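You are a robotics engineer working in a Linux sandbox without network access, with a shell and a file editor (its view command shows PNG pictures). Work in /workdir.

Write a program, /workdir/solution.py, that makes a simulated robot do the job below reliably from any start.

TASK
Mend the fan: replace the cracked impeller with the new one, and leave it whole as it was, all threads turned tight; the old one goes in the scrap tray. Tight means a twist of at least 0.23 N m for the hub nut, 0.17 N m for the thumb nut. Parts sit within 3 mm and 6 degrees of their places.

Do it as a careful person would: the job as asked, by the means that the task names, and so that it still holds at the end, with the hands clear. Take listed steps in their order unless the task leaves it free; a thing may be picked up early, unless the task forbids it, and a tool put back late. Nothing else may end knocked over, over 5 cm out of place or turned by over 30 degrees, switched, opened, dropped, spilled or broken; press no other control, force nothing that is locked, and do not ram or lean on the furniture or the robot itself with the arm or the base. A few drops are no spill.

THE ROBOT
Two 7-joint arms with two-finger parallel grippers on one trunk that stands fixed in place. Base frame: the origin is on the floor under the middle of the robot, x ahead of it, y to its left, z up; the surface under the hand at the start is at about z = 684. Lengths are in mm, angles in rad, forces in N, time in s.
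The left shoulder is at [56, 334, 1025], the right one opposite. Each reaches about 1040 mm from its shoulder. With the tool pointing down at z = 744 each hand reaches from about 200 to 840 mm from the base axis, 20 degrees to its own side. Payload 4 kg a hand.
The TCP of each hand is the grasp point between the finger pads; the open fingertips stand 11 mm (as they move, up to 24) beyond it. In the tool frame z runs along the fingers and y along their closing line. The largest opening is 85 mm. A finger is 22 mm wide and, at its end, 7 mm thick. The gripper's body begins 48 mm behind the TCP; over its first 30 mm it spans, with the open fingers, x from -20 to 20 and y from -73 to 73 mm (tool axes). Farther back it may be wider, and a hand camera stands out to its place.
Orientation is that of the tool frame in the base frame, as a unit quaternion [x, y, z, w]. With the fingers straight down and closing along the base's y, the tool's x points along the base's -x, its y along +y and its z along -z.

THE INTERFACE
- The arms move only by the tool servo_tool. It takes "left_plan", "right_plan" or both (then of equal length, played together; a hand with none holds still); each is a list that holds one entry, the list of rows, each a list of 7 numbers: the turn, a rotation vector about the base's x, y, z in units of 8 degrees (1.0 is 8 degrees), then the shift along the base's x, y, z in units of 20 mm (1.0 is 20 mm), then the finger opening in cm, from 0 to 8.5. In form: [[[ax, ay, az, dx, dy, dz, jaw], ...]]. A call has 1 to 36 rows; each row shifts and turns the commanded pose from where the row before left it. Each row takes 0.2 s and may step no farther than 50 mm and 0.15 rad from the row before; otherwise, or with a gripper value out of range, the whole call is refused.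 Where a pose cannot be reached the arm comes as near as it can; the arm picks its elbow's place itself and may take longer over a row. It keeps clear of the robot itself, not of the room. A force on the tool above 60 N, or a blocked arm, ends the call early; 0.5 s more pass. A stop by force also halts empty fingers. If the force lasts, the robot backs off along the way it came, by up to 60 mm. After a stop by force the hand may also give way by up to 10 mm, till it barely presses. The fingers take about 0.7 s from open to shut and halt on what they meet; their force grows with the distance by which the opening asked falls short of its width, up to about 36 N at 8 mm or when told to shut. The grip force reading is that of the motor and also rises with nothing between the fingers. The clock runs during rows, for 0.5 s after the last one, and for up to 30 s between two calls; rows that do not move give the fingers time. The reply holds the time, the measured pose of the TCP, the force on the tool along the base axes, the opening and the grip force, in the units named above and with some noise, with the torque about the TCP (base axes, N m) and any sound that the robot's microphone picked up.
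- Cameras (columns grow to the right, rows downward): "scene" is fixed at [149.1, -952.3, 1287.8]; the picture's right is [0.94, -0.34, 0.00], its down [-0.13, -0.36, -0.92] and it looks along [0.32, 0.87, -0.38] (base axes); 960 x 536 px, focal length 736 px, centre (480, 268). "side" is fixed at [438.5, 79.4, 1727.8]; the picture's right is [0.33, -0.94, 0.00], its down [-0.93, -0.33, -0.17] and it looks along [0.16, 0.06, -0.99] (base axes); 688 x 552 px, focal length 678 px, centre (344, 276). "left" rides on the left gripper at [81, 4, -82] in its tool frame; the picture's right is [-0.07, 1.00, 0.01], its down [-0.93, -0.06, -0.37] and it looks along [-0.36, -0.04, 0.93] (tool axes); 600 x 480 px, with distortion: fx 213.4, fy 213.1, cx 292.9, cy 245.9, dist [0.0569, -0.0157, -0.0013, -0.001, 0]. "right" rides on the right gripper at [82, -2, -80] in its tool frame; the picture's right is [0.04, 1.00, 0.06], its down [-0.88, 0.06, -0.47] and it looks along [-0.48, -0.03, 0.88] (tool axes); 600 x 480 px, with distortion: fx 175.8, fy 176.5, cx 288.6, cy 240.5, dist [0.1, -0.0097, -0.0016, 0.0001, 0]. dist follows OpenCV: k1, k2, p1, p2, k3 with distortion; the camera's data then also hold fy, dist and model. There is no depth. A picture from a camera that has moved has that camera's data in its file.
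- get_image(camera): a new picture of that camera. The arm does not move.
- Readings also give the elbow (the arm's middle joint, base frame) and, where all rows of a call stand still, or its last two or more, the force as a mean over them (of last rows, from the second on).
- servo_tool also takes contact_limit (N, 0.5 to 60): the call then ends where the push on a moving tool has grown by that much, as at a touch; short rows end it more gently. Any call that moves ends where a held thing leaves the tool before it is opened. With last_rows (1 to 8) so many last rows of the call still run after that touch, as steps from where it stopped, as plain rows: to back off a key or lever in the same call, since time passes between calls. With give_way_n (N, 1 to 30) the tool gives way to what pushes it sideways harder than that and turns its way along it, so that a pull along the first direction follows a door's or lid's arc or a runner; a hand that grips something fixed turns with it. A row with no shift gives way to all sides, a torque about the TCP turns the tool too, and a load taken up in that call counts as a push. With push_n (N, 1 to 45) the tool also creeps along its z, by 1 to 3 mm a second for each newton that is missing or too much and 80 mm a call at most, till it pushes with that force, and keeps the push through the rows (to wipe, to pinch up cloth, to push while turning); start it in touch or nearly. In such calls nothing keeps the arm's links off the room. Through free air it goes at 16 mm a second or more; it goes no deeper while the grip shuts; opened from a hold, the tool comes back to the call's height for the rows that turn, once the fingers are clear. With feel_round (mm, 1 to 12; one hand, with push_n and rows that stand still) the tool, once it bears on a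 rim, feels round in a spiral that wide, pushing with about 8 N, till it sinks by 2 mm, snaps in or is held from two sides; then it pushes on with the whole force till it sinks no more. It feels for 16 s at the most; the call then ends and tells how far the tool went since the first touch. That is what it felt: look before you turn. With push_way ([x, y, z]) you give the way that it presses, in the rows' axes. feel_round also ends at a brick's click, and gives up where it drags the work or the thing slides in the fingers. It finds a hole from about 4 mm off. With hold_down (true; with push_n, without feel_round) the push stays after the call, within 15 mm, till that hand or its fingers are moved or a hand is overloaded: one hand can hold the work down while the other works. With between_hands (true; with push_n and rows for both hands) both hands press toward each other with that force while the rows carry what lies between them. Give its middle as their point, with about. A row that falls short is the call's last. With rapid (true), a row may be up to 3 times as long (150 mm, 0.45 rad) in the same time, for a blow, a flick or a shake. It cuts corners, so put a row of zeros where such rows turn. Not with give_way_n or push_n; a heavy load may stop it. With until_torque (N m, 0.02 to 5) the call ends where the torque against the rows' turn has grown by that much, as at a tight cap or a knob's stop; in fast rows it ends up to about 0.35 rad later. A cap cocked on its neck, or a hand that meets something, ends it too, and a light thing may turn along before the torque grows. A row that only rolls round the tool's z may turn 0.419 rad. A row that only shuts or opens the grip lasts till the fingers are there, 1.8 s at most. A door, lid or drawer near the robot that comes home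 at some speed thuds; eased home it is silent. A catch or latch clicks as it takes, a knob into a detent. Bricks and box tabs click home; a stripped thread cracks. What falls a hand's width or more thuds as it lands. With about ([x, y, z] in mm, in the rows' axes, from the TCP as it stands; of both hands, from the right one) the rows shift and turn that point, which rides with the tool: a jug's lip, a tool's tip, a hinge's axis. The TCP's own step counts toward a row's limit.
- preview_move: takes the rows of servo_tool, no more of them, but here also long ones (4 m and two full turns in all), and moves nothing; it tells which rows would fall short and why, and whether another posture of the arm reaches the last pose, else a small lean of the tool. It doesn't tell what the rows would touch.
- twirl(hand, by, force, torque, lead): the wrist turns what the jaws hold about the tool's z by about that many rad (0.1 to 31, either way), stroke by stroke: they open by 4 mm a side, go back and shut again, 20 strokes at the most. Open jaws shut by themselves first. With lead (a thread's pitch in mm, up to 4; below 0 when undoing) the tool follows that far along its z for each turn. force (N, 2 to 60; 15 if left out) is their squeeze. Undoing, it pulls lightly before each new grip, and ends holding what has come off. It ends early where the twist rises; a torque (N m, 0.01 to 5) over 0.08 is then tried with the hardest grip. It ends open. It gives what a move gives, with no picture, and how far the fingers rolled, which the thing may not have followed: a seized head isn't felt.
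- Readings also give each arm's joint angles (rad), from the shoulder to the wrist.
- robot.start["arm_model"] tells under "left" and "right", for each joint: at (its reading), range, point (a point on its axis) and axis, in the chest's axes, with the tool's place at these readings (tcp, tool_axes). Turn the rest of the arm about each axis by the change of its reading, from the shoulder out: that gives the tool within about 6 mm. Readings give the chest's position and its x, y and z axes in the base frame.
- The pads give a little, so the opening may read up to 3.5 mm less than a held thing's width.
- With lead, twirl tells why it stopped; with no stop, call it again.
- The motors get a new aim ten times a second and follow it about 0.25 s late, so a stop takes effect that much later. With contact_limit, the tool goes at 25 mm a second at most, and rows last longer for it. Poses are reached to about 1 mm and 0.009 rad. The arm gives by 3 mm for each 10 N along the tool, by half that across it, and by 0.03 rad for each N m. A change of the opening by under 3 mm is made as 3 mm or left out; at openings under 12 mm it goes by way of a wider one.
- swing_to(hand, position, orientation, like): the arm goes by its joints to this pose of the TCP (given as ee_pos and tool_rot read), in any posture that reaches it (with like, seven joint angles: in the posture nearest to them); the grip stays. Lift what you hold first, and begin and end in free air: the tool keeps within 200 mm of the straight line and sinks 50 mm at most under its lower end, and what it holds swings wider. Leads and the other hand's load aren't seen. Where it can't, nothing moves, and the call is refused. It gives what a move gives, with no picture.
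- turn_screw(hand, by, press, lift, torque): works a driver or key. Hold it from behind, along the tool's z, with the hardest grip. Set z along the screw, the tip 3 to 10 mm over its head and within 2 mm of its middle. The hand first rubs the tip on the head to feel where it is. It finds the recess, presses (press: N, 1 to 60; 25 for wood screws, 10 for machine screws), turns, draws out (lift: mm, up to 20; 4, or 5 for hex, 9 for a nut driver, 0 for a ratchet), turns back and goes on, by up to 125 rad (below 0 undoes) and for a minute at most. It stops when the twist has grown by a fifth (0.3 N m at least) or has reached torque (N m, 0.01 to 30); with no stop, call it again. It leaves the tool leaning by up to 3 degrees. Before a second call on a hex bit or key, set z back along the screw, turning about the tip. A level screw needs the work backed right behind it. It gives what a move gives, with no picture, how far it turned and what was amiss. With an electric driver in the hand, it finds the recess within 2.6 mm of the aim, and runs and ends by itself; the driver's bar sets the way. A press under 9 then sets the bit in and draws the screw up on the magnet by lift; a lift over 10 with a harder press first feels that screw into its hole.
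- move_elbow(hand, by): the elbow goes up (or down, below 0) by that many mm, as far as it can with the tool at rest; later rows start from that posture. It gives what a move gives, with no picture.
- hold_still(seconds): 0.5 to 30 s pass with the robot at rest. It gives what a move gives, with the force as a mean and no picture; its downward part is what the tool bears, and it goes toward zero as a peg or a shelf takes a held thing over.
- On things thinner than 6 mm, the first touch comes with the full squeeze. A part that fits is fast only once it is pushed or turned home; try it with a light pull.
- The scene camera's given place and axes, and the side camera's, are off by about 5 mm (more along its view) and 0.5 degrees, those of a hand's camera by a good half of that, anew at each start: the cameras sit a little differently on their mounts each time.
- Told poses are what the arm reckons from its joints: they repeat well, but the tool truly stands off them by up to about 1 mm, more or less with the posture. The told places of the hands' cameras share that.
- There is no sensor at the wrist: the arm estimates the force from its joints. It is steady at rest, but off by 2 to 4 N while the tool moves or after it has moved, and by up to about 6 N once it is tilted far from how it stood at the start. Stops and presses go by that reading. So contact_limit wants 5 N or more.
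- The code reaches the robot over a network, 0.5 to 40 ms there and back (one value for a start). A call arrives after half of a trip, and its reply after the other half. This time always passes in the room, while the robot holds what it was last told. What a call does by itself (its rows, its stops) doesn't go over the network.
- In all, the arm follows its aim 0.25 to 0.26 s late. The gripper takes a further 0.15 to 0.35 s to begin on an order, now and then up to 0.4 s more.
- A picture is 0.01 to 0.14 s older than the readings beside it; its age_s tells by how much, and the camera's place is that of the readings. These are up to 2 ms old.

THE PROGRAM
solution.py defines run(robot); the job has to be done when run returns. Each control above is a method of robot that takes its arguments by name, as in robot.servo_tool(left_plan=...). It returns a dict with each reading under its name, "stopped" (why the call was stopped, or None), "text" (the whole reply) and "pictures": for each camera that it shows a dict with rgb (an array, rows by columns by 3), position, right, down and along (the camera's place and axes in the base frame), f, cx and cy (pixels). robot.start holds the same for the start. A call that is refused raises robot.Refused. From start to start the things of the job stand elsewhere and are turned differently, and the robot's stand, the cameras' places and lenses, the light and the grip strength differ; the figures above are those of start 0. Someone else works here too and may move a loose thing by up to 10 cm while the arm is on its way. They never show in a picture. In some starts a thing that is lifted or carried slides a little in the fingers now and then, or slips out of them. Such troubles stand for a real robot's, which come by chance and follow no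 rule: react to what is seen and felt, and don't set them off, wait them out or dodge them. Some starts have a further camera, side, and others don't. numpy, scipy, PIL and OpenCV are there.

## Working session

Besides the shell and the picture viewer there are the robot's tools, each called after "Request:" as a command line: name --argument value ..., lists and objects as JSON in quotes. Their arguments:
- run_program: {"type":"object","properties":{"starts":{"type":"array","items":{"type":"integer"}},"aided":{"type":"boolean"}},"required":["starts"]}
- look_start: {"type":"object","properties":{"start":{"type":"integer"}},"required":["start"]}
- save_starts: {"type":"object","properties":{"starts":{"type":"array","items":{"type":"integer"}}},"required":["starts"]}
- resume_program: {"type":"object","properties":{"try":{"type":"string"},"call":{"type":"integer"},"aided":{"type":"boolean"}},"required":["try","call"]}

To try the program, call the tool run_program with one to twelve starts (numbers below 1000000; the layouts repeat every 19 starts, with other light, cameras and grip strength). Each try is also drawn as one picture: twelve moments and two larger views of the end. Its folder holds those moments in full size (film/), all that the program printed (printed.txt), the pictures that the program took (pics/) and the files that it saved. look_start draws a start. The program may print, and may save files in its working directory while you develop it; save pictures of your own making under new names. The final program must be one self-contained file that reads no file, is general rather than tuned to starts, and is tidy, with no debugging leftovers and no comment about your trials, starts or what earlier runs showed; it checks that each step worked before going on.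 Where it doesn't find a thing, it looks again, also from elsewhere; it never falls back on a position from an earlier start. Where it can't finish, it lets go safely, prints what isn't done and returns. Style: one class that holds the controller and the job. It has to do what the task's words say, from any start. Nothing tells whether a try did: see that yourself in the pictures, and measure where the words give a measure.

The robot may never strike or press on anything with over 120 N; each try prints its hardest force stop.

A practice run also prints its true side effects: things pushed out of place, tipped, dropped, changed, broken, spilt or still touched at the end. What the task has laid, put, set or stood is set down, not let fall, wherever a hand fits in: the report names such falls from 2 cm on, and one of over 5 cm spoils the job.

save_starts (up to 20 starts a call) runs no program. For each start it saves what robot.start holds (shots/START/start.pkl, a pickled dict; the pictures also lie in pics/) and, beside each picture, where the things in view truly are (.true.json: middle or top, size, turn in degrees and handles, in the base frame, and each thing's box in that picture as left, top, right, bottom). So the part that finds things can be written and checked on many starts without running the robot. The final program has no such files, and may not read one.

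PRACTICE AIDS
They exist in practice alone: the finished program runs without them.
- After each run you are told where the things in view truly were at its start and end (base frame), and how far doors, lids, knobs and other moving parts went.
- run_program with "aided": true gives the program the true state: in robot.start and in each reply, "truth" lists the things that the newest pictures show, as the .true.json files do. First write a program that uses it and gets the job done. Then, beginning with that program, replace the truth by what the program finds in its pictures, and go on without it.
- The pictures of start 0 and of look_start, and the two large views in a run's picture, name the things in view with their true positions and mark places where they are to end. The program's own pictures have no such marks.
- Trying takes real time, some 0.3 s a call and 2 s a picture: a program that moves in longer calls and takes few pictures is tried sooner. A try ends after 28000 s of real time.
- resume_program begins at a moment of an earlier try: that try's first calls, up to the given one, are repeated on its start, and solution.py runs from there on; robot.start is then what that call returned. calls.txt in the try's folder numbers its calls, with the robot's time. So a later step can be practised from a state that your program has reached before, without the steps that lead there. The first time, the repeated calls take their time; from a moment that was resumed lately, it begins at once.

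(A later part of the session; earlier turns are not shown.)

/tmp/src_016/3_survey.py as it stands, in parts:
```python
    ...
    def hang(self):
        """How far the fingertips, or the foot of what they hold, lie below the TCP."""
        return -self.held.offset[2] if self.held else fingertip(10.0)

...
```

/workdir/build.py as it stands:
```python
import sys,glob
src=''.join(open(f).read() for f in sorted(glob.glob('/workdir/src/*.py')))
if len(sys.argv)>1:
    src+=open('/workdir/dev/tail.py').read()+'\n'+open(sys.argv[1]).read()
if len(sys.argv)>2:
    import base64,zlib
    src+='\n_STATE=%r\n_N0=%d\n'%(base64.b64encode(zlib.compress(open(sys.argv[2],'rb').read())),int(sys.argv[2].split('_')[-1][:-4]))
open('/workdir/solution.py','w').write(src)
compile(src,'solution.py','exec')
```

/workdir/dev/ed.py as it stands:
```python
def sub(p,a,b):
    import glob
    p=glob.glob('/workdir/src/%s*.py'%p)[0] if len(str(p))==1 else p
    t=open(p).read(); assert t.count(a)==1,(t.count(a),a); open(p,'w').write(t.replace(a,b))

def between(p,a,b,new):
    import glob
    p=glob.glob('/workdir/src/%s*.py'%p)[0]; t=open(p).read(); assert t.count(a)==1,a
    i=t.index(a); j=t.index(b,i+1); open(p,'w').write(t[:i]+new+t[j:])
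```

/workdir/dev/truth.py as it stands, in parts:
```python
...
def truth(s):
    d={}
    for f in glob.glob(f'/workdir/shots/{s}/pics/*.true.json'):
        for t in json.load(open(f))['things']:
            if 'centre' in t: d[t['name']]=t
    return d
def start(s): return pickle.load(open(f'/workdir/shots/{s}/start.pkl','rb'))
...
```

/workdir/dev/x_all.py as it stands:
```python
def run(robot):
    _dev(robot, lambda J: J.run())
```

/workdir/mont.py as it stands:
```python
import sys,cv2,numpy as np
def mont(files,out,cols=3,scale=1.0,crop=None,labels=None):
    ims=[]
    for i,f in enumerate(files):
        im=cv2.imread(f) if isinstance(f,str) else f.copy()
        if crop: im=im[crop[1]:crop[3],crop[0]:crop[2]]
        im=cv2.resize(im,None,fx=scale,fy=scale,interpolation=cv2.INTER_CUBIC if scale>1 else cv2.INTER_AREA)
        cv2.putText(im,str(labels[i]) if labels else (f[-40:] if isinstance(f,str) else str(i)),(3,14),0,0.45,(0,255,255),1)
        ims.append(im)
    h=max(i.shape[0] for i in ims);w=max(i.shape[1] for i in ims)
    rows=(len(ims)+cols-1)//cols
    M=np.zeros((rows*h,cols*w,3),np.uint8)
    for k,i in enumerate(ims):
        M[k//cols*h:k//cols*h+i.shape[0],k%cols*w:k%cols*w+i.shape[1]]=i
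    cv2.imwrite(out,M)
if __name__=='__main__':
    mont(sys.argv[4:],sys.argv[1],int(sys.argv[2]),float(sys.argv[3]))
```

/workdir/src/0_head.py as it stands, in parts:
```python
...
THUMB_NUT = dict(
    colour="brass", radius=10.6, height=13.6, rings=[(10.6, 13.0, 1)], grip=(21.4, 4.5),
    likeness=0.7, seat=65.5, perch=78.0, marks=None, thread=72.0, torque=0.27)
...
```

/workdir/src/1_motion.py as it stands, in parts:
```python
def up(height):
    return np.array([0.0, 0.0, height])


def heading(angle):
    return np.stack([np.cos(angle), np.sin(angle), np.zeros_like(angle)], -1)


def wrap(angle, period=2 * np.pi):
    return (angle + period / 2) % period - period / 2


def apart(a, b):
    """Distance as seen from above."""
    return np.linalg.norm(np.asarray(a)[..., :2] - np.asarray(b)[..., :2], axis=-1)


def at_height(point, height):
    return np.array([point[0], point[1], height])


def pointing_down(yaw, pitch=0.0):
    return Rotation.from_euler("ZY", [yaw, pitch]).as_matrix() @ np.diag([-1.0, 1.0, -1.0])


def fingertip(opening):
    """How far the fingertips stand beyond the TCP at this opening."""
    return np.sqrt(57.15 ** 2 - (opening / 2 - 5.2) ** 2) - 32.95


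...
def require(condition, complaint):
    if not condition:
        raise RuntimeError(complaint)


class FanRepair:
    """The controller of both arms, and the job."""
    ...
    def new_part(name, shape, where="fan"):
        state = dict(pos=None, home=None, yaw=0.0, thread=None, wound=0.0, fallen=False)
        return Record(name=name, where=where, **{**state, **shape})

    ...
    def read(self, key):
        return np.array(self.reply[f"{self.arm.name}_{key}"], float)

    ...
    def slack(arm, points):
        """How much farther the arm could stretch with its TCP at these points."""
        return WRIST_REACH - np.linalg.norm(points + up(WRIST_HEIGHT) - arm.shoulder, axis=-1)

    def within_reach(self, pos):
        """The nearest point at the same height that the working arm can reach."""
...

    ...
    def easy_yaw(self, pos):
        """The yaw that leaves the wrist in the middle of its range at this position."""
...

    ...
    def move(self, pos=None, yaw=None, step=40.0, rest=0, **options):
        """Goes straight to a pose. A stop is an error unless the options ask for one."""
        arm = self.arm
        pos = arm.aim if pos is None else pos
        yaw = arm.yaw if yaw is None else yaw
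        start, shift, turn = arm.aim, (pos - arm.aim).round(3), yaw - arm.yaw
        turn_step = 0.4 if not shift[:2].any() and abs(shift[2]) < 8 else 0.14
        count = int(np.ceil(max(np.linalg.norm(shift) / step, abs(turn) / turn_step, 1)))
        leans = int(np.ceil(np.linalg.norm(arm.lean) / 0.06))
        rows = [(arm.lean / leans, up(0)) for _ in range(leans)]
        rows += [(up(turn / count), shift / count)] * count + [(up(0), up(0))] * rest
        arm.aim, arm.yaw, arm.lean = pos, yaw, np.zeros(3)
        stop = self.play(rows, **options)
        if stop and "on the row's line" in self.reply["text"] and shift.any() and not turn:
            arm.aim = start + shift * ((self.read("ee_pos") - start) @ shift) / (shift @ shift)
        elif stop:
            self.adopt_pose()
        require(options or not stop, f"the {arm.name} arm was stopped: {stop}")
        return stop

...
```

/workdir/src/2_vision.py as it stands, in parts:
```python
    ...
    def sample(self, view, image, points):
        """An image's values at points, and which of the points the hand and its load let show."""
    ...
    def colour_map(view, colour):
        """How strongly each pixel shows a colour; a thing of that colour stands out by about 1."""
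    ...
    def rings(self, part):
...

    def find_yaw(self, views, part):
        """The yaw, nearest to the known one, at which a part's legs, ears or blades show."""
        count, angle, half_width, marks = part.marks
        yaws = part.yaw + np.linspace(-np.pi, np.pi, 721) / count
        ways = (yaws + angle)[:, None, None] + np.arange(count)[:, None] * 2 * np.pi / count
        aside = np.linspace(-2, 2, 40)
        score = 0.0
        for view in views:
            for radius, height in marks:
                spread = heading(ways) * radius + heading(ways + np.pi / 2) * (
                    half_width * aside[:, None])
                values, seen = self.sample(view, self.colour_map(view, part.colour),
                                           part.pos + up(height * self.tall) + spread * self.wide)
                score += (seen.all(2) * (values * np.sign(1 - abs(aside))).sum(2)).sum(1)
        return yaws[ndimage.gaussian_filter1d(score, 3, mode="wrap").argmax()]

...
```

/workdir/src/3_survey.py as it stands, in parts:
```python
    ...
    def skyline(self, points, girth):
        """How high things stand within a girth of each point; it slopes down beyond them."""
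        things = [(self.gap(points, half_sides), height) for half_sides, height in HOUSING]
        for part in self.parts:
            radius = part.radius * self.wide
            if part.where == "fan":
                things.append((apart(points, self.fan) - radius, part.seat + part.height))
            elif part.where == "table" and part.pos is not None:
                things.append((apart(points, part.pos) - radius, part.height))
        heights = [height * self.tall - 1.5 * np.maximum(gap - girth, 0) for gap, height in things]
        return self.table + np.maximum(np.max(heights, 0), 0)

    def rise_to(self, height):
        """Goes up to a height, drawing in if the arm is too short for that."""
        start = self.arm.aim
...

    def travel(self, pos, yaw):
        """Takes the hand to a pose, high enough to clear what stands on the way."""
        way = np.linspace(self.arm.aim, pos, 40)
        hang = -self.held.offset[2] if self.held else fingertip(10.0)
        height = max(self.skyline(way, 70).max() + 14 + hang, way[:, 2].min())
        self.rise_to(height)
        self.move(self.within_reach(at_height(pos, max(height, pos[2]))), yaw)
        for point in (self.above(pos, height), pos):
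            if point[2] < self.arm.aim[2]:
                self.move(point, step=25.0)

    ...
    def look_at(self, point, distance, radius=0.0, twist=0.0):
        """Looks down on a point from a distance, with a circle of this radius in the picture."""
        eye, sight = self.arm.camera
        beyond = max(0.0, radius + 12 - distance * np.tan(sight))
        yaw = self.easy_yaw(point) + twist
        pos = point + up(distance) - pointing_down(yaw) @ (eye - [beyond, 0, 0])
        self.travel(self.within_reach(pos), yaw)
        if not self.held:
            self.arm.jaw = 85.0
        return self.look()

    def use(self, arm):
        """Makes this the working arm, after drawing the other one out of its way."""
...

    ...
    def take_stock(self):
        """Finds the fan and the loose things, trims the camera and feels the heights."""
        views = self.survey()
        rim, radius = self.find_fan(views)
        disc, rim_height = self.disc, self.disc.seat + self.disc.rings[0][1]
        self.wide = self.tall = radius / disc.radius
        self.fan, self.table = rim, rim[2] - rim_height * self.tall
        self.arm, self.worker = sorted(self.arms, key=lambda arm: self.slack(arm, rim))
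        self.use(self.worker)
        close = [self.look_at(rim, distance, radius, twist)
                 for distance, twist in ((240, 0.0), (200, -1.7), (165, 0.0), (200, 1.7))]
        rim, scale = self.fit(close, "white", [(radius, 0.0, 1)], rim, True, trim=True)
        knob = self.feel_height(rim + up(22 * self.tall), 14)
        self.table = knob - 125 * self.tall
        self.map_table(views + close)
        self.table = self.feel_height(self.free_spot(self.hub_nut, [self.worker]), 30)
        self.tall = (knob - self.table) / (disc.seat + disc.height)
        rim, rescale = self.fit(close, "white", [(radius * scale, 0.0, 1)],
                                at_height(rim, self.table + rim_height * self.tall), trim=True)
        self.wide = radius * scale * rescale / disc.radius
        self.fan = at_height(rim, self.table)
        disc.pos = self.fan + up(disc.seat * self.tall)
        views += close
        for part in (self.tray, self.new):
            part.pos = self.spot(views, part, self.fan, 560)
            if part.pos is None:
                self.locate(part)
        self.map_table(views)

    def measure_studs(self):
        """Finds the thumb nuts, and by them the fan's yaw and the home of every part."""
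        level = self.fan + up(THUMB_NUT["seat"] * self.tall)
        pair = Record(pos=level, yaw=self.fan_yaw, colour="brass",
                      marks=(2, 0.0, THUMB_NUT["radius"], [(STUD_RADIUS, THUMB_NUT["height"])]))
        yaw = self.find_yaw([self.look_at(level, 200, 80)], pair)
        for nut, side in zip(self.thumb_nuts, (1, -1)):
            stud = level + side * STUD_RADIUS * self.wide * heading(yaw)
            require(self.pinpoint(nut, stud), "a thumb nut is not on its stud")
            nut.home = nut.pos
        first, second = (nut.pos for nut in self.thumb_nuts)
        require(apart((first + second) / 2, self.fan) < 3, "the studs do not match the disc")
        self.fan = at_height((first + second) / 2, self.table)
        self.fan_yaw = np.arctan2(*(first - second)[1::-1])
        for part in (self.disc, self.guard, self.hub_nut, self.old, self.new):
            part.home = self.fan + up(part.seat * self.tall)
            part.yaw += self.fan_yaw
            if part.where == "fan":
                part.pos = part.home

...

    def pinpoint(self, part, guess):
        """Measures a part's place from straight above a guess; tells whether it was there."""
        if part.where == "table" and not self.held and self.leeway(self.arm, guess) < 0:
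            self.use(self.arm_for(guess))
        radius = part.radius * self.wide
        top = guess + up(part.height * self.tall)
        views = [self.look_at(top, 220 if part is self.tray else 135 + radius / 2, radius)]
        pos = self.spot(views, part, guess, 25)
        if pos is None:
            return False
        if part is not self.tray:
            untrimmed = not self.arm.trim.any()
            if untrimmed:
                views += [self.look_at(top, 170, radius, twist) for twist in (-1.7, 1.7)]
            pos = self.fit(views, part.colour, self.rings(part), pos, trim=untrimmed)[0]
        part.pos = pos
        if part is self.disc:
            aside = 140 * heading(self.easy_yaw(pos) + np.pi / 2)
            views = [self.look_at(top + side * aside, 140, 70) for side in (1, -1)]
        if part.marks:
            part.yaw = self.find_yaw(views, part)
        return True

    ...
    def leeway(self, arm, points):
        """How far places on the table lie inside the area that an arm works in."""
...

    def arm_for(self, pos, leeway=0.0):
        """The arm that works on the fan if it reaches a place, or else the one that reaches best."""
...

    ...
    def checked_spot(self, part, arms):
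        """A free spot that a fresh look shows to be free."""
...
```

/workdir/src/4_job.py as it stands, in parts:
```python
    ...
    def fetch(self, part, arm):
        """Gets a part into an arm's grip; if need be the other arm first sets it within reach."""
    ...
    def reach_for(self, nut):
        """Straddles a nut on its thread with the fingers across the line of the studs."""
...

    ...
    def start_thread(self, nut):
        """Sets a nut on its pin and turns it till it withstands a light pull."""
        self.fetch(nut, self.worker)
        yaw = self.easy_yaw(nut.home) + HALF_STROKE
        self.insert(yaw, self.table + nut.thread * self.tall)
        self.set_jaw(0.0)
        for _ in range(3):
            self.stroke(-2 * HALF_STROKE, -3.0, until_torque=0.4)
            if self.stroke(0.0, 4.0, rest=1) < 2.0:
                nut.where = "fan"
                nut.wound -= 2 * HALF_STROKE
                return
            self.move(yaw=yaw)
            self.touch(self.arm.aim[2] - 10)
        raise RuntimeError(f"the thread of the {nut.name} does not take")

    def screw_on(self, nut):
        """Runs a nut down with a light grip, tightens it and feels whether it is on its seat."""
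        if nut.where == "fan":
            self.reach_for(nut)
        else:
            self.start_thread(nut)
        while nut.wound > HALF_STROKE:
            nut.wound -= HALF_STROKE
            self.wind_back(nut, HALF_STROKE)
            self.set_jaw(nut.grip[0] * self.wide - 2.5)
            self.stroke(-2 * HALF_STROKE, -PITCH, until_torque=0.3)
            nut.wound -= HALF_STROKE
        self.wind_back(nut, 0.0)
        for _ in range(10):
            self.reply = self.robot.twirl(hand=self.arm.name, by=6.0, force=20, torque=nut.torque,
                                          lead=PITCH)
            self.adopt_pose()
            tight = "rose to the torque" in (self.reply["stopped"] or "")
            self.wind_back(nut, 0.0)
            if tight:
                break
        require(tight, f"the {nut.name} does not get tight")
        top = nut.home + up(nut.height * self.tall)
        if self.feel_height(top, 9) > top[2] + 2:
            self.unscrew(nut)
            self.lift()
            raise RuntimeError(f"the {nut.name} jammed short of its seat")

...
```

View /tmp/a.png

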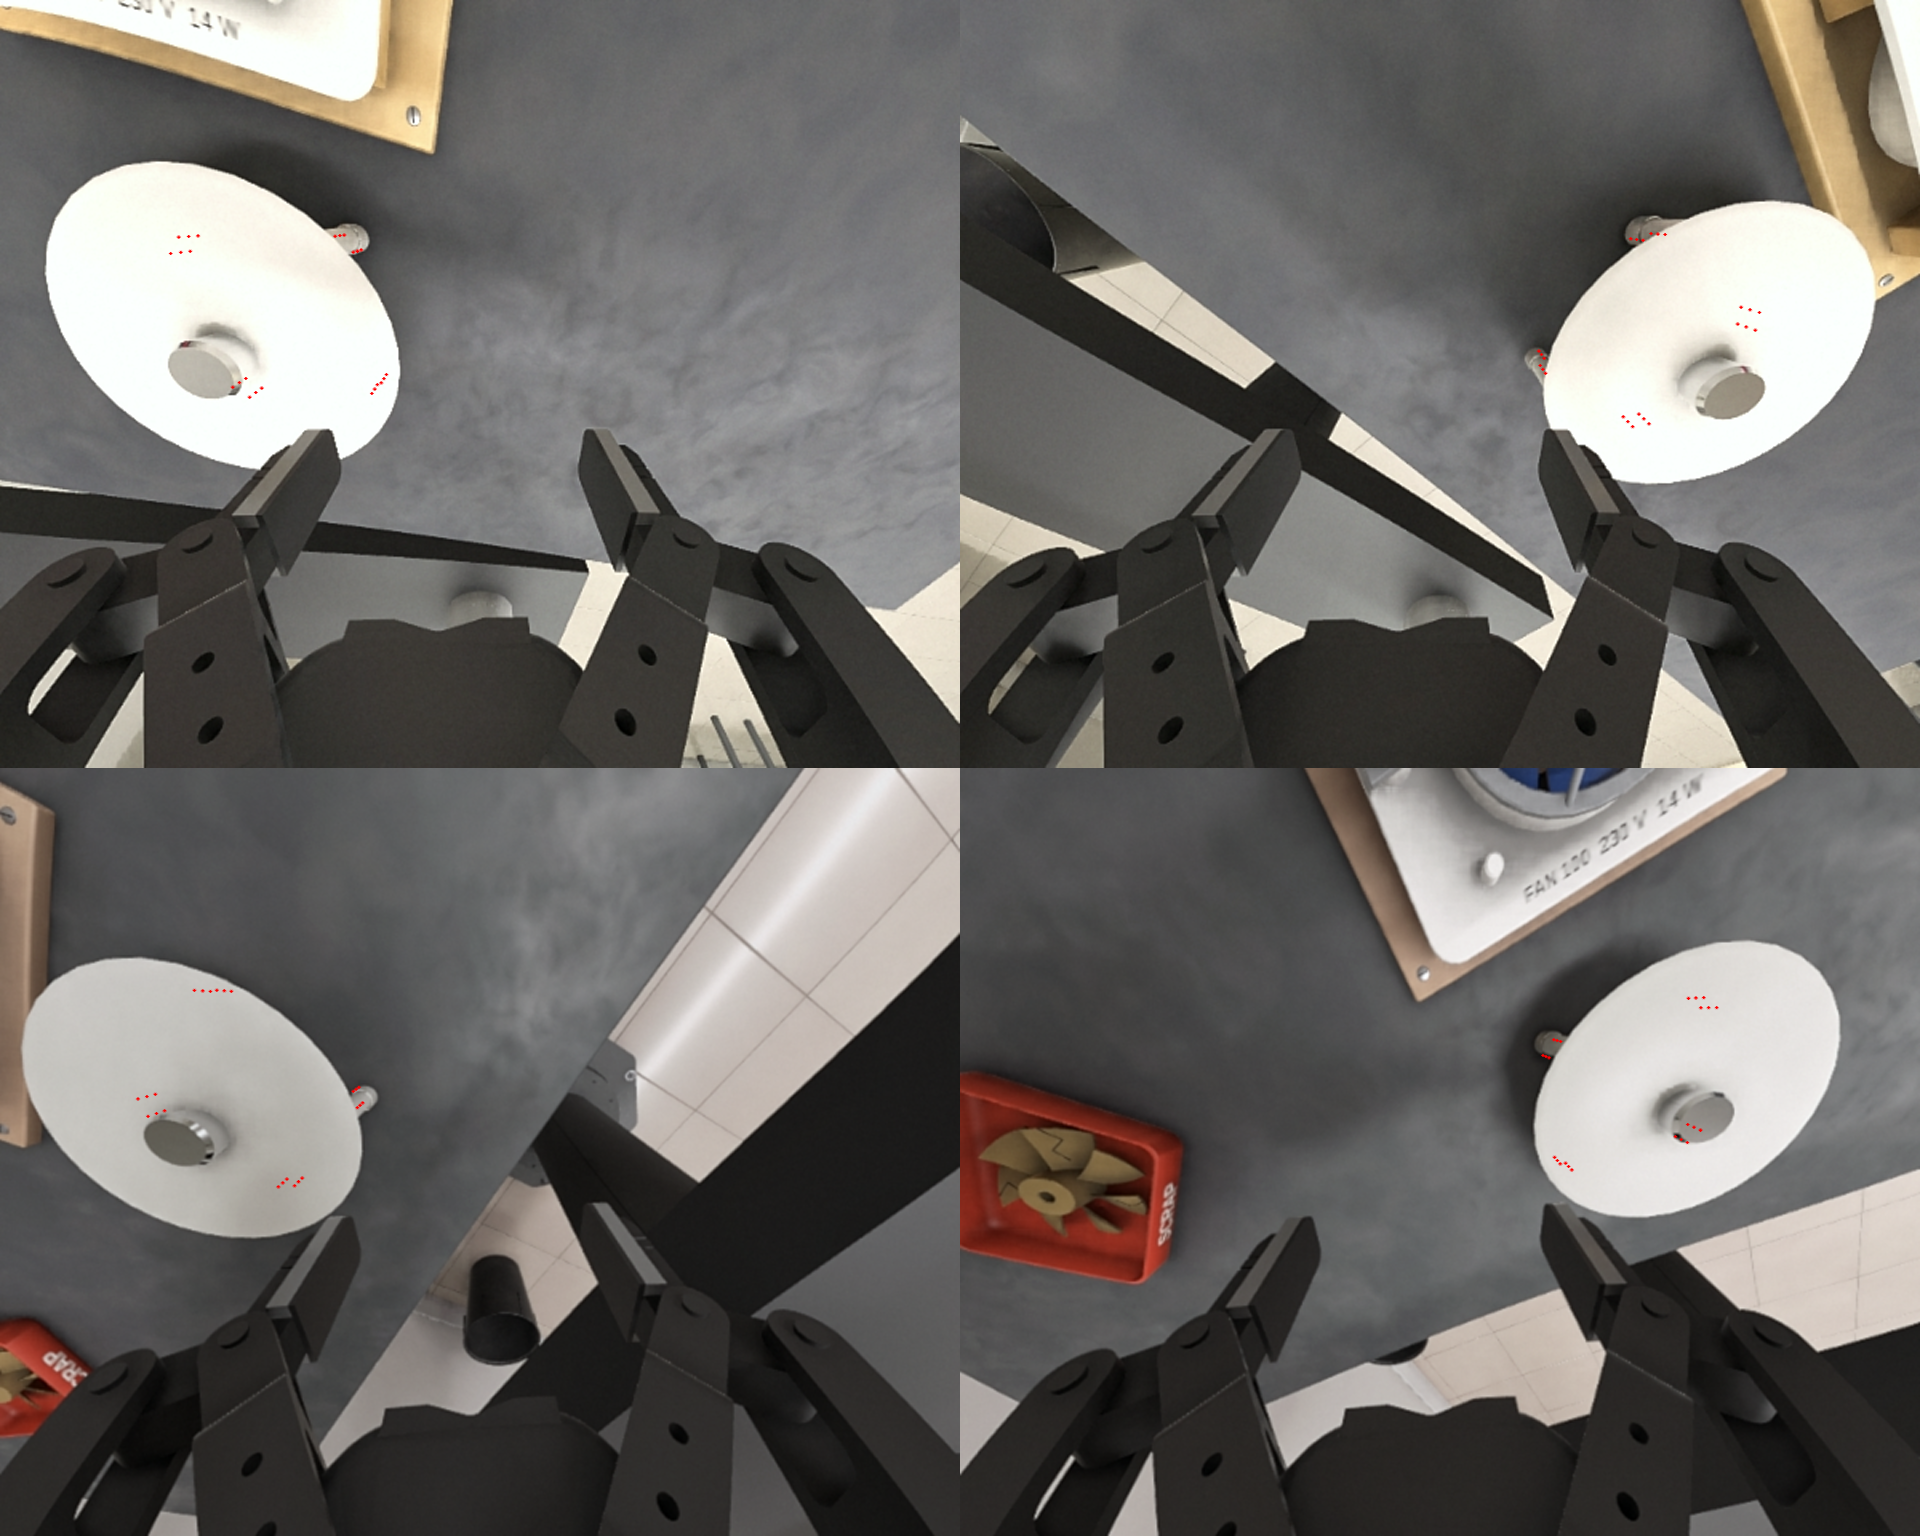

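```bash
cd /workdir && cat dev/truth.py | head -30; cat > /tmp/r1.py <<'E'
exec(open('/workdir/dev/off.py').read())
J=FanRepair(Record(start=start(0)))
for s in range(19):
    T=truth(s)
    d=T['front disc']; c=np.array([*d['centre'][:2],d['foot_top_z'][1]-22]); y=np.radians(d['yaw'])
    w=max(J.arms,key=lambda a:J.slack(a,c)); o=[a for a in J.arms if a is not w][0]
    wide=d['size'][0]/150 if 'size' in d else 1
    st=[at_height(c,c[2]-37)+k*66*wide*heading(y) for k in (1,-1)]
    print(s,w.name,c,round(wide,2),[round(J.leeway(w,p)) for p in st],[round(J.leeway(o,p)) for p in st], 'centre',round(J.slack(w,c+up(70))))
E
python3 /tmp/r1.py
```

```text
import json,glob,pickle,os,numpy as np
def truth(s):
    d={}
    for f in glob.glob(f'/workdir/shots/{s}/pics/*.true.json'):
        for t in json.load(open(f))['things']:
            if 'centre' in t: d[t['name']]=t
    return d
def start(s): return pickle.load(open(f'/workdir/shots/{s}/start.pkl','rb'))
def allstarts(): return sorted(map(int,os.listdir('/workdir/shots')),key=lambda s:(s%19,s))
if __name__=='__main__':
  for s in allstarts():
    d=truth(s); st=start(s); D=d['front disc']; c=D['centre']; top=D['foot_top_z'][1]
    r=[np.linalg.norm(np.array([c[0],c[1],top+10+310])-[60,y,1025]) for y in(330,-330)]
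    tab=d['new impeller']['foot_top_z'][0]
    print(s%19,s,c[:2],D['size'][0],top-tab,tab,D['yaw'],np.round(r),'imp',d['new impeller']['centre'][:2],d['new impeller']['tilt'],'tray',d.get('scrap tray',{}).get('centre',[])[:2],len(st['pictures']),[round(st['pictures'][h]['f']) for h in('left','right')])
0 left [647. 120. 781.] 0.97 [63, 111] [9, -63] centre 86
1 left [518.   3. 744.] 0.97 [116, 189] [186, 112] centre 153
2 left [537.  30. 941.] 1.11 [54, 130] [99, 24] centre 87
3 right [ 556. -148.  973.] 1.06 [134, 81] [-73, 5] centre 102
4 left [639.   3. 932.] 1.09 [-35, 42] [27, -26] centre 0
5 left [550.  89. 869.] 1.09 [107, 166] [89, 0] centre 134
6 right [630. -54. 793.] 0.97 [107, 43] [-8, 52] centre 74
7 right [560. -66. 817.] 0.97 [166, 105] [29, 102] centre 133
8 right [571. -91. 831.] 1.03 [161, 102] [-2, 79] centre 130
9 right [ 671. -136.  913.] 1.09 [58, 7] [-123, -50] centre 29
10 right [520. -95. 745.] 0.95 [228, 168] [50, 131] centre 198
11 left [572.  52. 926.] 1.05 [54, 108] [71, -10] centre 77
12 right [563. -96. 851.] 0.95 [161, 109] [-1, 74] centre 132
13 right [601.  -1. 713.] 0.99 [121, 52] [52, 118] centre 87
14 left [543.  88. 916.] 1.06 [90, 158] [71, -3] centre 120
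15 left [589. 109. 755.] 1.0 [111, 169] [66, -10] centre 140
16 left [614.  36. 787.] 0.96 [54, 110] [81, 11] centre 81
17 left [570.  93. 843.] 1.03 [97, 163] [71, -1] centre 128
18 right [ 459. -130.  753.] 1.01 [153, 227] [24, 150] centre 265
```

```bash
cd /workdir && cp -r src /tmp/src_021 && cat > /tmp/e1.py <<'E'
exec(open('/workdir/dev/ed.py').read())
sub(1,"turn_step = 0.4 if not shift[:2].any() and abs(shift[2]) < 8 else 0.14",
      "turn_step = 0.4 if not shift[:2].any() and abs(shift[2]) < 1.2 * abs(turn) else 0.14")
sub(3,"""        pos = point + up(distance) - pointing_down(yaw) @ (eye - [beyond, 0, 0])
        self.travel(self.within_reach(pos), yaw)
""","""        pos = self.within_reach(point + up(distance) - pointing_down(yaw) @ (eye - [beyond, 0, 0]))
        pos[2] = max(pos[2], self.skyline(pos, 70) + 14 + self.hang())
        self.travel(self.within_reach(pos), yaw)
""")
sub(3,"""    def travel(self, pos, yaw):""","""    def hang(self):
        \"\"\"How far the fingers or their load reach below the TCP.\"\"\"
        return -self.held.offset[2] if self.held else fingertip(10.0)

    def travel(self, pos, yaw):""")
sub(3,"""        hang = -self.held.offset[2] if self.held else fingertip(10.0)
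        height = max(self.skyline(way, 70).max() + 14 + hang, way[:, 2].min())""",
"""        height = max(self.skyline(way, 70).max() + 14 + self.hang(), way[:, 2].min())""")
sub(3,"""        self.use(self.worker)
        close =""","""        for part in self.parts:
            part.arm = self.worker
        self.use(self.worker)
        close =""")
sub(3,"""            if part.where == "fan":
                part.pos = part.home
""","""            if part.where == "fan":
                part.pos = part.home
        for nut in self.thumb_nuts:
            nut.arm = self.arm_for(nut.home)
            if nut.arm is not self.worker:
                self.use(nut.arm)
                require(self.pinpoint(nut, nut.home), "a thumb nut is not on its stud")
                nut.home = nut.pos
""")
sub(3,"""        level = self.fan + up(THUMB_NUT["seat"] * self.tall)
""","""        self.use(self.worker)
        level = self.fan + up(THUMB_NUT["seat"] * self.tall)
""")
sub(3,"""            aside = 140 * heading(self.easy_yaw(pos) + np.pi / 2)
            views = [self.look_at(top + side * aside, 140, 70) for side in (1, -1)]
""","""            views = self.look_at_legs(part)
""")
sub(3,"""    def pinpoint(self, part, guess):""","""    def look_at_legs(self, disc):
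        \"\"\"Two pictures from beside the disc, each with a leg showing under its rim.\"\"\"
        yaw = self.easy_yaw(disc.pos)
        yaw += wrap(disc.yaw + disc.marks[1] - yaw, np.pi / 2)
        stands = [disc.pos + side * 165 * heading(yaw + np.pi / 2) for side in (1, -1)]
        return [self.look_at(stand, 200, twist=yaw - self.easy_yaw(stand)) for stand in stands]

    def pinpoint(self, part, guess):""")
sub(2,"""                values, seen = self.sample(view, self.colour_map(view, part.colour),
                                           part.pos + up(height * self.tall) + spread * self.wide)
""","""                points = part.pos + up(height * self.tall) + spread * self.wide
                values, seen = self.sample(view, self.colour_map(view, part.colour), points)
                if part is self.disc:
                    rim, level, _ = self.rings(part)[0]
                    share = (level - height * self.tall) / (view.eye - points)[..., 2:]
                    seen &= apart(points + share * (view.eye - points), part.pos) > rim + 3
""")
sub(4,"""            self.use(self.worker)
            spot = self.checked_spot(part, [self.worker])""","""            self.use(part.arm)
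            spot = self.checked_spot(part, [part.arm])""")
sub(4,"self.fetch(nut, self.worker)","self.fetch(nut, nut.arm)")
sub(4,"""        if nut.where == "fan":
            self.reach_for(nut)""","""        if nut.where == "fan":
            self.use(nut.arm)
            self.reach_for(nut)""")
sub(1,"state = dict(pos=None, home=None,","state = dict(pos=None, home=None, arm=None,")
E
python3 /tmp/e1.py; grep -n "yaw += self.fan_yaw" src/*.py; python3 build.py dev/x_all.py
```

```text
src/3_survey.py:189:            part.yaw += self.fan_yaw
```

```bash
cd /workdir && cat > /tmp/e2.py <<'E'
exec(open('/workdir/dev/ed.py').read())
blk="""        for nut in self.thumb_nuts:
            nut.arm = self.arm_for(nut.home)
            if nut.arm is not self.worker:
                self.use(nut.arm)
                require(self.pinpoint(nut, nut.home), "a thumb nut is not on its stud")
                nut.home = nut.pos
"""
sub(3,blk,"")
sub(3,"        for part in (self.disc, self.guard, self.hub_nut, self.old, self.new):\n",blk+"        for part in (self.disc, self.guard, self.hub_nut, self.old, self.new):\n")
E
python3 /tmp/e2.py; python3 build.py dev/x_all.py
```

```text
(no output)
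```

Request:
run_program --starts '[42,61,54,63,77,78,79,81,84,88,90,94]' --aided true

```text
start 42: the program ran to its end; ended at 290 s after 178 calls; force stops 0; side effects: none; picture: runs/022_start42/film.png
truly, at the start (base frame, mm): new impeller middle [436.0, 120.0, 818.0], turned -145.0 degrees; finger guard middle [639.0, 3.0, 900.0], turned -84.0 degrees; hub nut middle [639.0, 3.0, 891.0], turned -84.0 degrees; thumb nut middle [631.0, 74.0, 891.0], turned -84.0 degrees; thumb nut middle [646.0, -68.0, 891.0], turned -84.0 degrees; front disc middle [639.0, 3.0, 908.0], turned -84.0 degrees; cracked impeller middle [640.0, 3.0, 867.0], turned -84.0 degrees; scrap tray top [684.0, -240.0, 808.0], turned -89.0 degrees; scrap tray middle [684.0, -240.0, 820.0], turned -89.0 degrees
truly, at the end (base frame, mm): new impeller middle [436.0, 120.0, 818.0], turned -145.0 degrees; finger guard middle [639.0, 3.0, 900.0], turned -84.0 degrees; hub nut middle [639.0, 3.0, 891.0], turned -84.0 degrees; thumb nut middle [631.0, 74.0, 891.0], turned -84.0 degrees; thumb nut middle [646.0, -68.0, 891.0], turned -84.0 degrees; front disc middle [445.0, -42.0, 850.0], turned -99.0 degrees; cracked impeller middle [640.0, 3.0, 867.0], turned -84.0 degrees; scrap tray top [684.0, -240.0, 808.0], turned -89.0 degrees; scrap tray middle [684.0, -240.0, 820.0], turned -89.0 degrees; leaflet middle [911.0, 35.0, 953.0], turned -89.0 degrees
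Trouble when trying to take the thumb nut off: the fingers landed on top of the thumb nut
Trouble when trying to take the thumb nut off: the fingers landed on top of the thumb nut
Trouble when trying to take the thumb nut off: the fingers landed on top of the thumb nut
Trouble when trying to take the thumb nut off: the fingers landed on top of the thumb nut
Not done: take the thumb nut off; take the thumb nut off; take the guard off; take the hub nut off; put the cracked impeller in the tray; fit the new impeller; fit the hub nut; fit the guard; fit the thumb nut; fit the thumb nut; fit the front disc; draw the hands back

start 61: the program ran to its end; ended at 622 s after 432 calls; force stops 0; side effects: none; picture: runs/022_start61/film.png
truly, at the start (base frame, mm): new impeller middle [436.0, 120.0, 818.0], turned -145.0 degrees; finger guard middle [639.0, 3.0, 900.0], turned -84.0 degrees; hub nut middle [639.0, 3.0, 891.0], turned -84.0 degrees; thumb nut middle [631.0, 74.0, 891.0], turned -84.0 degrees; thumb nut middle [646.0, -68.0, 891.0], turned -84.0 degrees; front disc middle [639.0, 3.0, 908.0], turned -84.0 degrees; cracked impeller middle [640.0, 3.0, 867.0], turned -84.0 degrees; scrap tray top [684.0, -239.0, 808.0], turned -89.0 degrees; scrap tray middle [684.0, -239.0, 820.0], turned -89.0 degrees
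truly, at the end (base frame, mm): new impeller middle [436.0, 120.0, 818.0], turned -145.0 degrees; finger guard middle [639.0, 3.0, 900.0], turned -84.0 degrees; thumb nut middle [631.0, 74.0, 891.0], turned -84.0 degrees; thumb nut middle [646.0, -68.0, 897.0], turned -78.0 degrees; front disc middle [443.0, -40.0, 850.0], turned -98.0 degrees; cracked impeller middle [640.0, 3.0, 867.0], turned -84.0 degrees; scrap tray top [684.0, -239.0, 808.0], turned -89.0 degrees
Trouble when trying to take the thumb nut off: the right arm was stopped: stopped in row 1 (right hand): the held thing left the tool; the commanded pose is now the measured one
Trouble when trying to take the thumb nut off: the thumb nut is nowhere to be seen
Trouble when trying to take the thumb nut off: the thumb nut is nowhere to be seen
Trouble when trying to take the thumb nut off: the thumb nut is nowhere to be seen
Trouble when trying to take the thumb nut off: the thumb nut is nowhere to be seen
Trouble when trying to take the thumb nut off: the thumb nut is nowhere to be seen
Not done: take the thumb nut off; take the thumb nut off; take the guard off; take the hub nut off; put the cracked impeller in the tray; fit the new impeller; fit the hub nut; fit the guard; fit the thumb nut; fit the thumb nut; fit the front disc; draw the hands back

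start 54: the program ran to its end; ended at 897 s after 445 calls; force stops 0; side effects: the hand isn't clear of fan impeller; picture: runs/022_start54/film.png
truly, at the start (base frame, mm): new impeller middle [577.0, 214.0, 702.0], turned 94.0 degrees; finger guard middle [614.0, 36.0, 766.0], turned -91.0 degrees; hub nut middle [614.0, 36.0, 759.0], turned -91.0 degrees; thumb nut middle [615.0, 99.0, 759.0], turned -91.0 degrees; thumb nut middle [614.0, -27.0, 759.0], turned -91.0 degrees; front disc middle [614.0, 36.0, 772.0], turned -91.0 degrees; cracked impeller middle [615.0, 36.0, 740.0], turned -91.0 degrees; scrap tray top [455.0, -137.0, 694.0], turned -73.0 degrees; scrap tray middle [455.0, -137.0, 703.0], turned -73.0 degrees; leaflet middle [836.0, -82.0, 803.0], turned -90.0 degrees
truly, at the end (base frame, mm): new impeller middle [576.0, 212.0, 702.0], turned 94.0 degrees; finger guard middle [456.0, 309.0, 708.0], turned -66.0 degrees; hub nut middle [612.0, 295.0, 697.0], turned 145.0 degrees; thumb nut middle [665.0, 212.0, 697.0], turned 133.0 degrees; thumb nut middle [492.0, 195.0, 697.0], turned 148.0 degrees; front disc middle [393.0, 142.0, 727.0], turned -110.0 degrees; cracked impeller middle [455.0, -137.0, 705.0], turned -112.0 degrees; scrap tray top [455.0, -137.0, 694.0], turned -73.0 degrees; scrap tray middle [455.0, -137.0, 703.0], turned -73.0 degrees; leaflet middle [836.0, -82.0, 803.0], turned -90.0 degrees
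Trouble when trying to fit the new impeller: the new impeller did not go onto its seat
Trouble when trying to fit the new impeller: the new impeller did not go onto its seat
Trouble when trying to fit the new impeller: the new impeller did not go onto its seat
Trouble when trying to fit the new impeller: the new impeller did not go onto its seat
Not done: fit the new impeller; fit the hub nut; fit the guard; fit the thumb nut; fit the thumb nut; fit the front disc; draw the hands back

start 63: the program ran to its end; ended at 988 s after 476 calls; force stops 0; side effects: the hand isn't clear of fan impeller; picture: runs/022_start63/film.png
truly, at the start (base frame, mm): new impeller middle [628.0, 253.0, 711.0], turned -160.0 degrees; finger guard middle [630.0, -54.0, 774.0], turned -95.0 degrees; hub nut middle [630.0, -54.0, 767.0], turned -95.0 degrees; thumb nut middle [635.0, 10.0, 767.0], turned -95.0 degrees; thumb nut middle [624.0, -117.0, 767.0], turned -95.0 degrees; front disc middle [630.0, -54.0, 780.0], turned -95.0 degrees; cracked impeller middle [631.0, -54.0, 749.0], turned -95.0 degrees; scrap tray top [657.0, -339.0, 703.0], turned -102.0 degrees; scrap tray middle [657.0, -339.0, 712.0], turned -102.0 degrees
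truly, at the end (base frame, mm): new impeller middle [417.0, 96.0, 711.0], turned -174.0 degrees; finger guard middle [460.0, -236.0, 717.0], turned -107.0 degrees; hub nut middle [505.0, 96.0, 707.0], turned 83.0 degrees; thumb nut middle [561.0, 129.0, 706.0], turned 76.0 degrees; thumb nut middle [581.0, -225.0, 706.0], turned 49.0 degrees; front disc middle [453.0, -52.0, 736.0], turned -74.0 degrees; cracked impeller middle [659.0, -337.0, 714.0], turned -121.0 degrees; scrap tray top [657.0, -339.0, 703.0], turned -102.0 degrees
Trouble when trying to fit the new impeller: the new impeller did not go onto its seat
Trouble when trying to fit the new impeller: the new impeller did not go onto its seat
Trouble when trying to fit the new impeller: the new impeller did not go onto its seat
Trouble when trying to fit the new impeller: the new impeller did not go onto its seat
Not done: fit the new impeller; fit the hub nut; fit the guard; fit the thumb nut; fit the thumb nut; fit the front disc; draw the hands back

start 77: the program ran to its end; ended at 1323 s after 653 calls; force stops 0; side effects: none; picture: runs/022_start77/film.png
truly, at the start (base frame, mm): new impeller middle [369.0, -304.0, 660.0], turned -65.0 degrees; finger guard middle [518.0, 3.0, 724.0], turned -90.0 degrees; thumb nut middle [518.0, 67.0, 717.0], turned -90.0 degrees; thumb nut middle [518.0, -60.0, 717.0], turned -90.0 degrees; front disc middle [518.0, 3.0, 730.0], turned -90.0 degrees; cracked impeller middle [519.0, 3.0, 699.0], turned -90.0 degrees; scrap tray top [510.0, 270.0, 653.0], turned -107.0 degrees; scrap tray middle [510.0, 270.0, 662.0], turned -107.0 degrees; leaflet middle [811.0, 106.0, 763.0], turned -91.0 degrees
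truly, at the end (base frame, mm): new impeller middle [518.0, 4.0, 699.0], turned 13.0 degrees; finger guard middle [517.0, 4.0, 724.0], turned -90.0 degrees; thumb nut middle [518.0, 67.0, 717.0], turned 88.0 degrees; thumb nut middle [518.0, -60.0, 717.0], turned 109.0 degrees; front disc middle [518.0, 3.0, 730.0], turned -90.0 degrees; cracked impeller middle [510.0, 271.0, 664.0], turned -62.0 degrees; scrap tray top [510.0, 270.0, 653.0], turned -107.0 degrees; scrap tray middle [510.0, 270.0, 662.0], turned -107.0 degrees
Trouble when trying to fit the guard: the fingers missed the guard
The fan is mended.

start 78: the program ran to its end; ended at 643 s after 360 calls; force stops 0; side effects: none; picture: runs/022_start78/film.png
truly, at the start (base frame, mm): new impeller middle [421.0, -267.0, 839.0], turned 73.0 degrees; finger guard middle [537.0, 30.0, 914.0], turned -87.0 degrees; hub nut middle [537.0, 30.0, 905.0], turned -87.0 degrees; thumb nut middle [533.0, 103.0, 905.0], turned -87.0 degrees; thumb nut middle [540.0, -44.0, 905.0], turned -87.0 degrees; front disc middle [537.0, 30.0, 920.0], turned -87.0 degrees; cracked impeller middle [538.0, 30.0, 884.0], turned -87.0 degrees; scrap tray top [469.0, 262.0, 830.0], turned 131.0 degrees; scrap tray middle [469.0, 262.0, 841.0], turned 131.0 degrees
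truly, at the end (base frame, mm): new impeller middle [421.0, -267.0, 839.0], turned 73.0 degrees; finger guard middle [683.0, 240.0, 846.0], turned -40.0 degrees; hub nut middle [431.0, -172.0, 834.0], turned 52.0 degrees; thumb nut middle [343.0, 192.0, 834.0], turned 95.0 degrees; thumb nut middle [488.0, -165.0, 834.0], turned 63.0 degrees; front disc middle [328.0, -63.0, 868.0], turned -104.0 degrees; cracked impeller middle [469.0, 262.0, 843.0], turned -65.0 degrees; scrap tray top [469.0, 262.0, 830.0], turned 131.0 degrees; scrap tray middle [469.0, 262.0, 841.0], turned 131.0 degrees
Trouble when trying to fit the new impeller: there is no room for the new impeller
Trouble when trying to fit the new impeller: there is no room for the new impeller
Trouble when trying to fit the new impeller: there is no room for the new impeller
Trouble when trying to fit the new impeller: there is no room for the new impeller
Not done: fit the new impeller; fit the hub nut; fit the guard; fit the thumb nut; fit the thumb nut; fit the front disc; draw the hands back

start 79: the program ran to its end; ended at 1088 s after 524 calls; force stops 0; side effects: none; picture: runs/022_start79/film.png
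truly, at the start (base frame, mm): new impeller middle [478.0, 146.0, 865.0], turned 162.0 degrees; finger guard middle [556.0, -148.0, 944.0], turned -96.0 degrees; thumb nut middle [564.0, -78.0, 935.0], turned -96.0 degrees; thumb nut middle [549.0, -217.0, 935.0], turned -96.0 degrees; front disc middle [556.0, -148.0, 950.0], turned -96.0 degrees; cracked impeller middle [557.0, -148.0, 912.0], turned -96.0 degrees; scrap tray top [506.0, -431.0, 855.0], turned -85.0 degrees; scrap tray middle [506.0, -431.0, 867.0], turned -85.0 degrees
truly, at the end (base frame, mm): new impeller middle [555.0, -148.0, 912.0], turned 114.0 degrees; finger guard middle [556.0, -146.0, 943.0], turned -96.0 degrees; thumb nut middle [564.0, -78.0, 935.0], turned 177.0 degrees; thumb nut middle [549.0, -217.0, 935.0], turned -168.0 degrees; front disc middle [556.0, -148.0, 950.0], turned -96.0 degrees; cracked impeller middle [506.0, -432.0, 869.0], turned -129.0 degrees; scrap tray top [506.0, -431.0, 855.0], turned -85.0 degrees; scrap tray middle [506.0, -431.0, 867.0], turned -85.0 degrees
The fan is mended.

start 81: the program ran to its end; ended at 986 s after 495 calls; force stops 0; side effects: none; picture: runs/022_start81/film.png
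truly, at the start (base frame, mm): new impeller middle [456.0, -204.0, 777.0], turned -43.0 degrees; finger guard middle [550.0, 89.0, 846.0], turned -90.0 degrees; thumb nut middle [550.0, 160.0, 838.0], turned -90.0 degrees; thumb nut middle [549.0, 17.0, 838.0], turned -90.0 degrees; front disc middle [550.0, 89.0, 852.0], turned -90.0 degrees; cracked impeller middle [551.0, 89.0, 819.0], turned -90.0 degrees; scrap tray top [516.0, 394.0, 769.0], turned 69.0 degrees; scrap tray middle [516.0, 394.0, 779.0], turned 69.0 degrees
truly, at the end (base frame, mm): new impeller middle [550.0, 89.0, 819.0], turned -39.0 degrees; finger guard middle [549.0, 89.0, 846.0], turned -91.0 degrees; thumb nut middle [550.0, 160.0, 838.0], turned -14.0 degrees; front disc middle [550.0, 89.0, 852.0], turned -90.0 degrees; cracked impeller middle [519.0, 394.0, 781.0], turned -56.0 degrees; scrap tray top [516.0, 394.0, 769.0], turned 69.0 degrees; scrap tray middle [516.0, 394.0, 779.0], turned 69.0 degrees
The fan is mended.

start 84: the program ran to its end; ended at 1305 s after 613 calls; force stops 0; side effects: none; picture: runs/022_start84/film.png
truly, at the start (base frame, mm): new impeller middle [632.0, -314.0, 728.0], turned -3.0 degrees; finger guard middle [571.0, -91.0, 803.0], turned -92.0 degrees; hub nut middle [571.0, -91.0, 795.0], turned -92.0 degrees; thumb nut middle [573.0, -23.0, 795.0], turned -92.0 degrees; thumb nut middle [569.0, -159.0, 795.0], turned -92.0 degrees; front disc middle [571.0, -91.0, 810.0], turned -92.0 degrees; cracked impeller middle [572.0, -91.0, 773.0], turned -92.0 degrees; scrap tray top [530.0, 151.0, 718.0], turned 23.0 degrees; scrap tray middle [530.0, 151.0, 730.0], turned 23.0 degrees
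truly, at the end (base frame, mm): new impeller middle [570.0, -90.0, 773.0], turned 14.0 degrees; finger guard middle [570.0, -90.0, 803.0], turned -92.0 degrees; hub nut middle [571.0, -91.0, 795.0], turned -97.0 degrees; thumb nut middle [573.0, -23.0, 795.0], turned -109.0 degrees; thumb nut middle [569.0, -159.0, 795.0], turned -90.0 degrees; front disc middle [571.0, -91.0, 810.0], turned -92.0 degrees; cracked impeller middle [532.0, 153.0, 732.0], turned -74.0 degrees; scrap tray top [530.0, 151.0, 718.0], turned 23.0 degrees
Trouble when trying to put the cracked impeller in the tray: the cracked impeller found no footing
The fan is mended.

start 88: the program ran to its end; ended at 1066 s after 519 calls; force stops 0; side effects: none; picture: runs/022_start88/film.png
truly, at the start (base frame, mm): new impeller middle [426.0, -5.0, 757.0], turned -105.0 degrees; finger guard middle [563.0, -96.0, 827.0], turned -91.0 degrees; hub nut middle [563.0, -96.0, 819.0], turned -91.0 degrees; thumb nut middle [564.0, -34.0, 819.0], turned -91.0 degrees; thumb nut middle [562.0, -158.0, 819.0], turned -91.0 degrees; front disc middle [563.0, -96.0, 833.0], turned -91.0 degrees; cracked impeller middle [564.0, -96.0, 799.0], turned -91.0 degrees; scrap tray top [588.0, -281.0, 748.0], turned -126.0 degrees; scrap tray middle [588.0, -281.0, 759.0], turned -126.0 degrees; leaflet middle [880.0, 10.0, 869.0], turned -91.0 degrees
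truly, at the end (base frame, mm): new impeller middle [564.0, -97.0, 799.0], turned -143.0 degrees; finger guard middle [562.0, -95.0, 827.0], turned -91.0 degrees; hub nut middle [563.0, -96.0, 819.0], turned -177.0 degrees; thumb nut middle [564.0, -34.0, 819.0], turned 167.0 degrees; thumb nut middle [562.0, -158.0, 819.0], turned -175.0 degrees; front disc middle [563.0, -96.0, 833.0], turned -91.0 degrees; cracked impeller middle [589.0, -280.0, 761.0], turned -111.0 degrees; scrap tray top [588.0, -281.0, 748.0], turned -126.0 degrees; scrap tray middle [588.0, -281.0, 759.0], turned -126.0 degrees
The fan is mended.

start 90: the program ran to its end; ended at 1271 s after 603 calls; force stops 0; side effects: none; picture: runs/022_start90/film.png
truly, at the start (base frame, mm): new impeller middle [568.0, 248.0, 815.0], turned -24.0 degrees; finger guard middle [543.0, 88.0, 889.0], turned -84.0 degrees; hub nut middle [543.0, 88.0, 881.0], turned -84.0 degrees; thumb nut middle [536.0, 157.0, 881.0], turned -84.0 degrees; thumb nut middle [551.0, 19.0, 881.0], turned -84.0 degrees; front disc middle [543.0, 88.0, 896.0], turned -84.0 degrees; cracked impeller middle [544.0, 88.0, 859.0], turned -84.0 degrees; scrap tray top [678.0, -232.0, 806.0], turned -70.0 degrees; scrap tray middle [678.0, -232.0, 817.0], turned -70.0 degrees
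truly, at the end (base frame, mm): new impeller middle [544.0, 87.0, 859.0], turned -134.0 degrees; finger guard middle [542.0, 89.0, 889.0], turned -84.0 degrees; hub nut middle [543.0, 88.0, 881.0], turned -19.0 degrees; thumb nut middle [536.0, 157.0, 881.0], turned -32.0 degrees; thumb nut middle [551.0, 19.0, 881.0], turned -24.0 degrees; front disc middle [543.0, 88.0, 896.0], turned -84.0 degrees; cracked impeller middle [681.0, -229.0, 819.0], turned 146.0 degrees; scrap tray top [678.0, -232.0, 806.0], turned -70.0 degrees
Trouble when trying to take the guard off: the guard found no footing
The fan is mended.

start 94: the program ran to its end; ended at 1112 s after 570 calls; force stops 0; side effects: none; picture: runs/022_start94/film.png
truly, at the start (base frame, mm): new impeller middle [505.0, 27.0, 668.0], turned -177.0 degrees; finger guard middle [459.0, -130.0, 733.0], turned -97.0 degrees; hub nut middle [459.0, -130.0, 725.0], turned -97.0 degrees; thumb nut middle [467.0, -64.0, 726.0], turned -97.0 degrees; thumb nut middle [451.0, -197.0, 726.0], turned -97.0 degrees; front disc middle [459.0, -130.0, 739.0], turned -97.0 degrees; cracked impeller middle [460.0, -131.0, 707.0], turned -97.0 degrees; scrap tray top [345.0, -426.0, 661.0], turned -40.0 degrees; scrap tray middle [345.0, -426.0, 670.0], turned -40.0 degrees; leaflet middle [777.0, -67.0, 774.0], turned -85.0 degrees
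truly, at the end (base frame, mm): new impeller middle [459.0, -131.0, 707.0], turned 161.0 degrees; finger guard middle [460.0, -130.0, 733.0], turned -97.0 degrees; hub nut middle [459.0, -130.0, 725.0], turned -56.0 degrees; thumb nut middle [467.0, -64.0, 726.0], turned -68.0 degrees; thumb nut middle [451.0, -197.0, 726.0], turned -63.0 degrees; front disc middle [459.0, -130.0, 739.0], turned -97.0 degrees; cracked impeller middle [348.0, -428.0, 672.0], turned -142.0 degrees; scrap tray top [345.0, -426.0, 661.0], turned -40.0 degrees; scrap tray middle [345.0, -426.0, 670.0], turned -40.0 degrees
Trouble when trying to fit the hub nut: the hub nut did not go onto its seat
The fan is mended.
```

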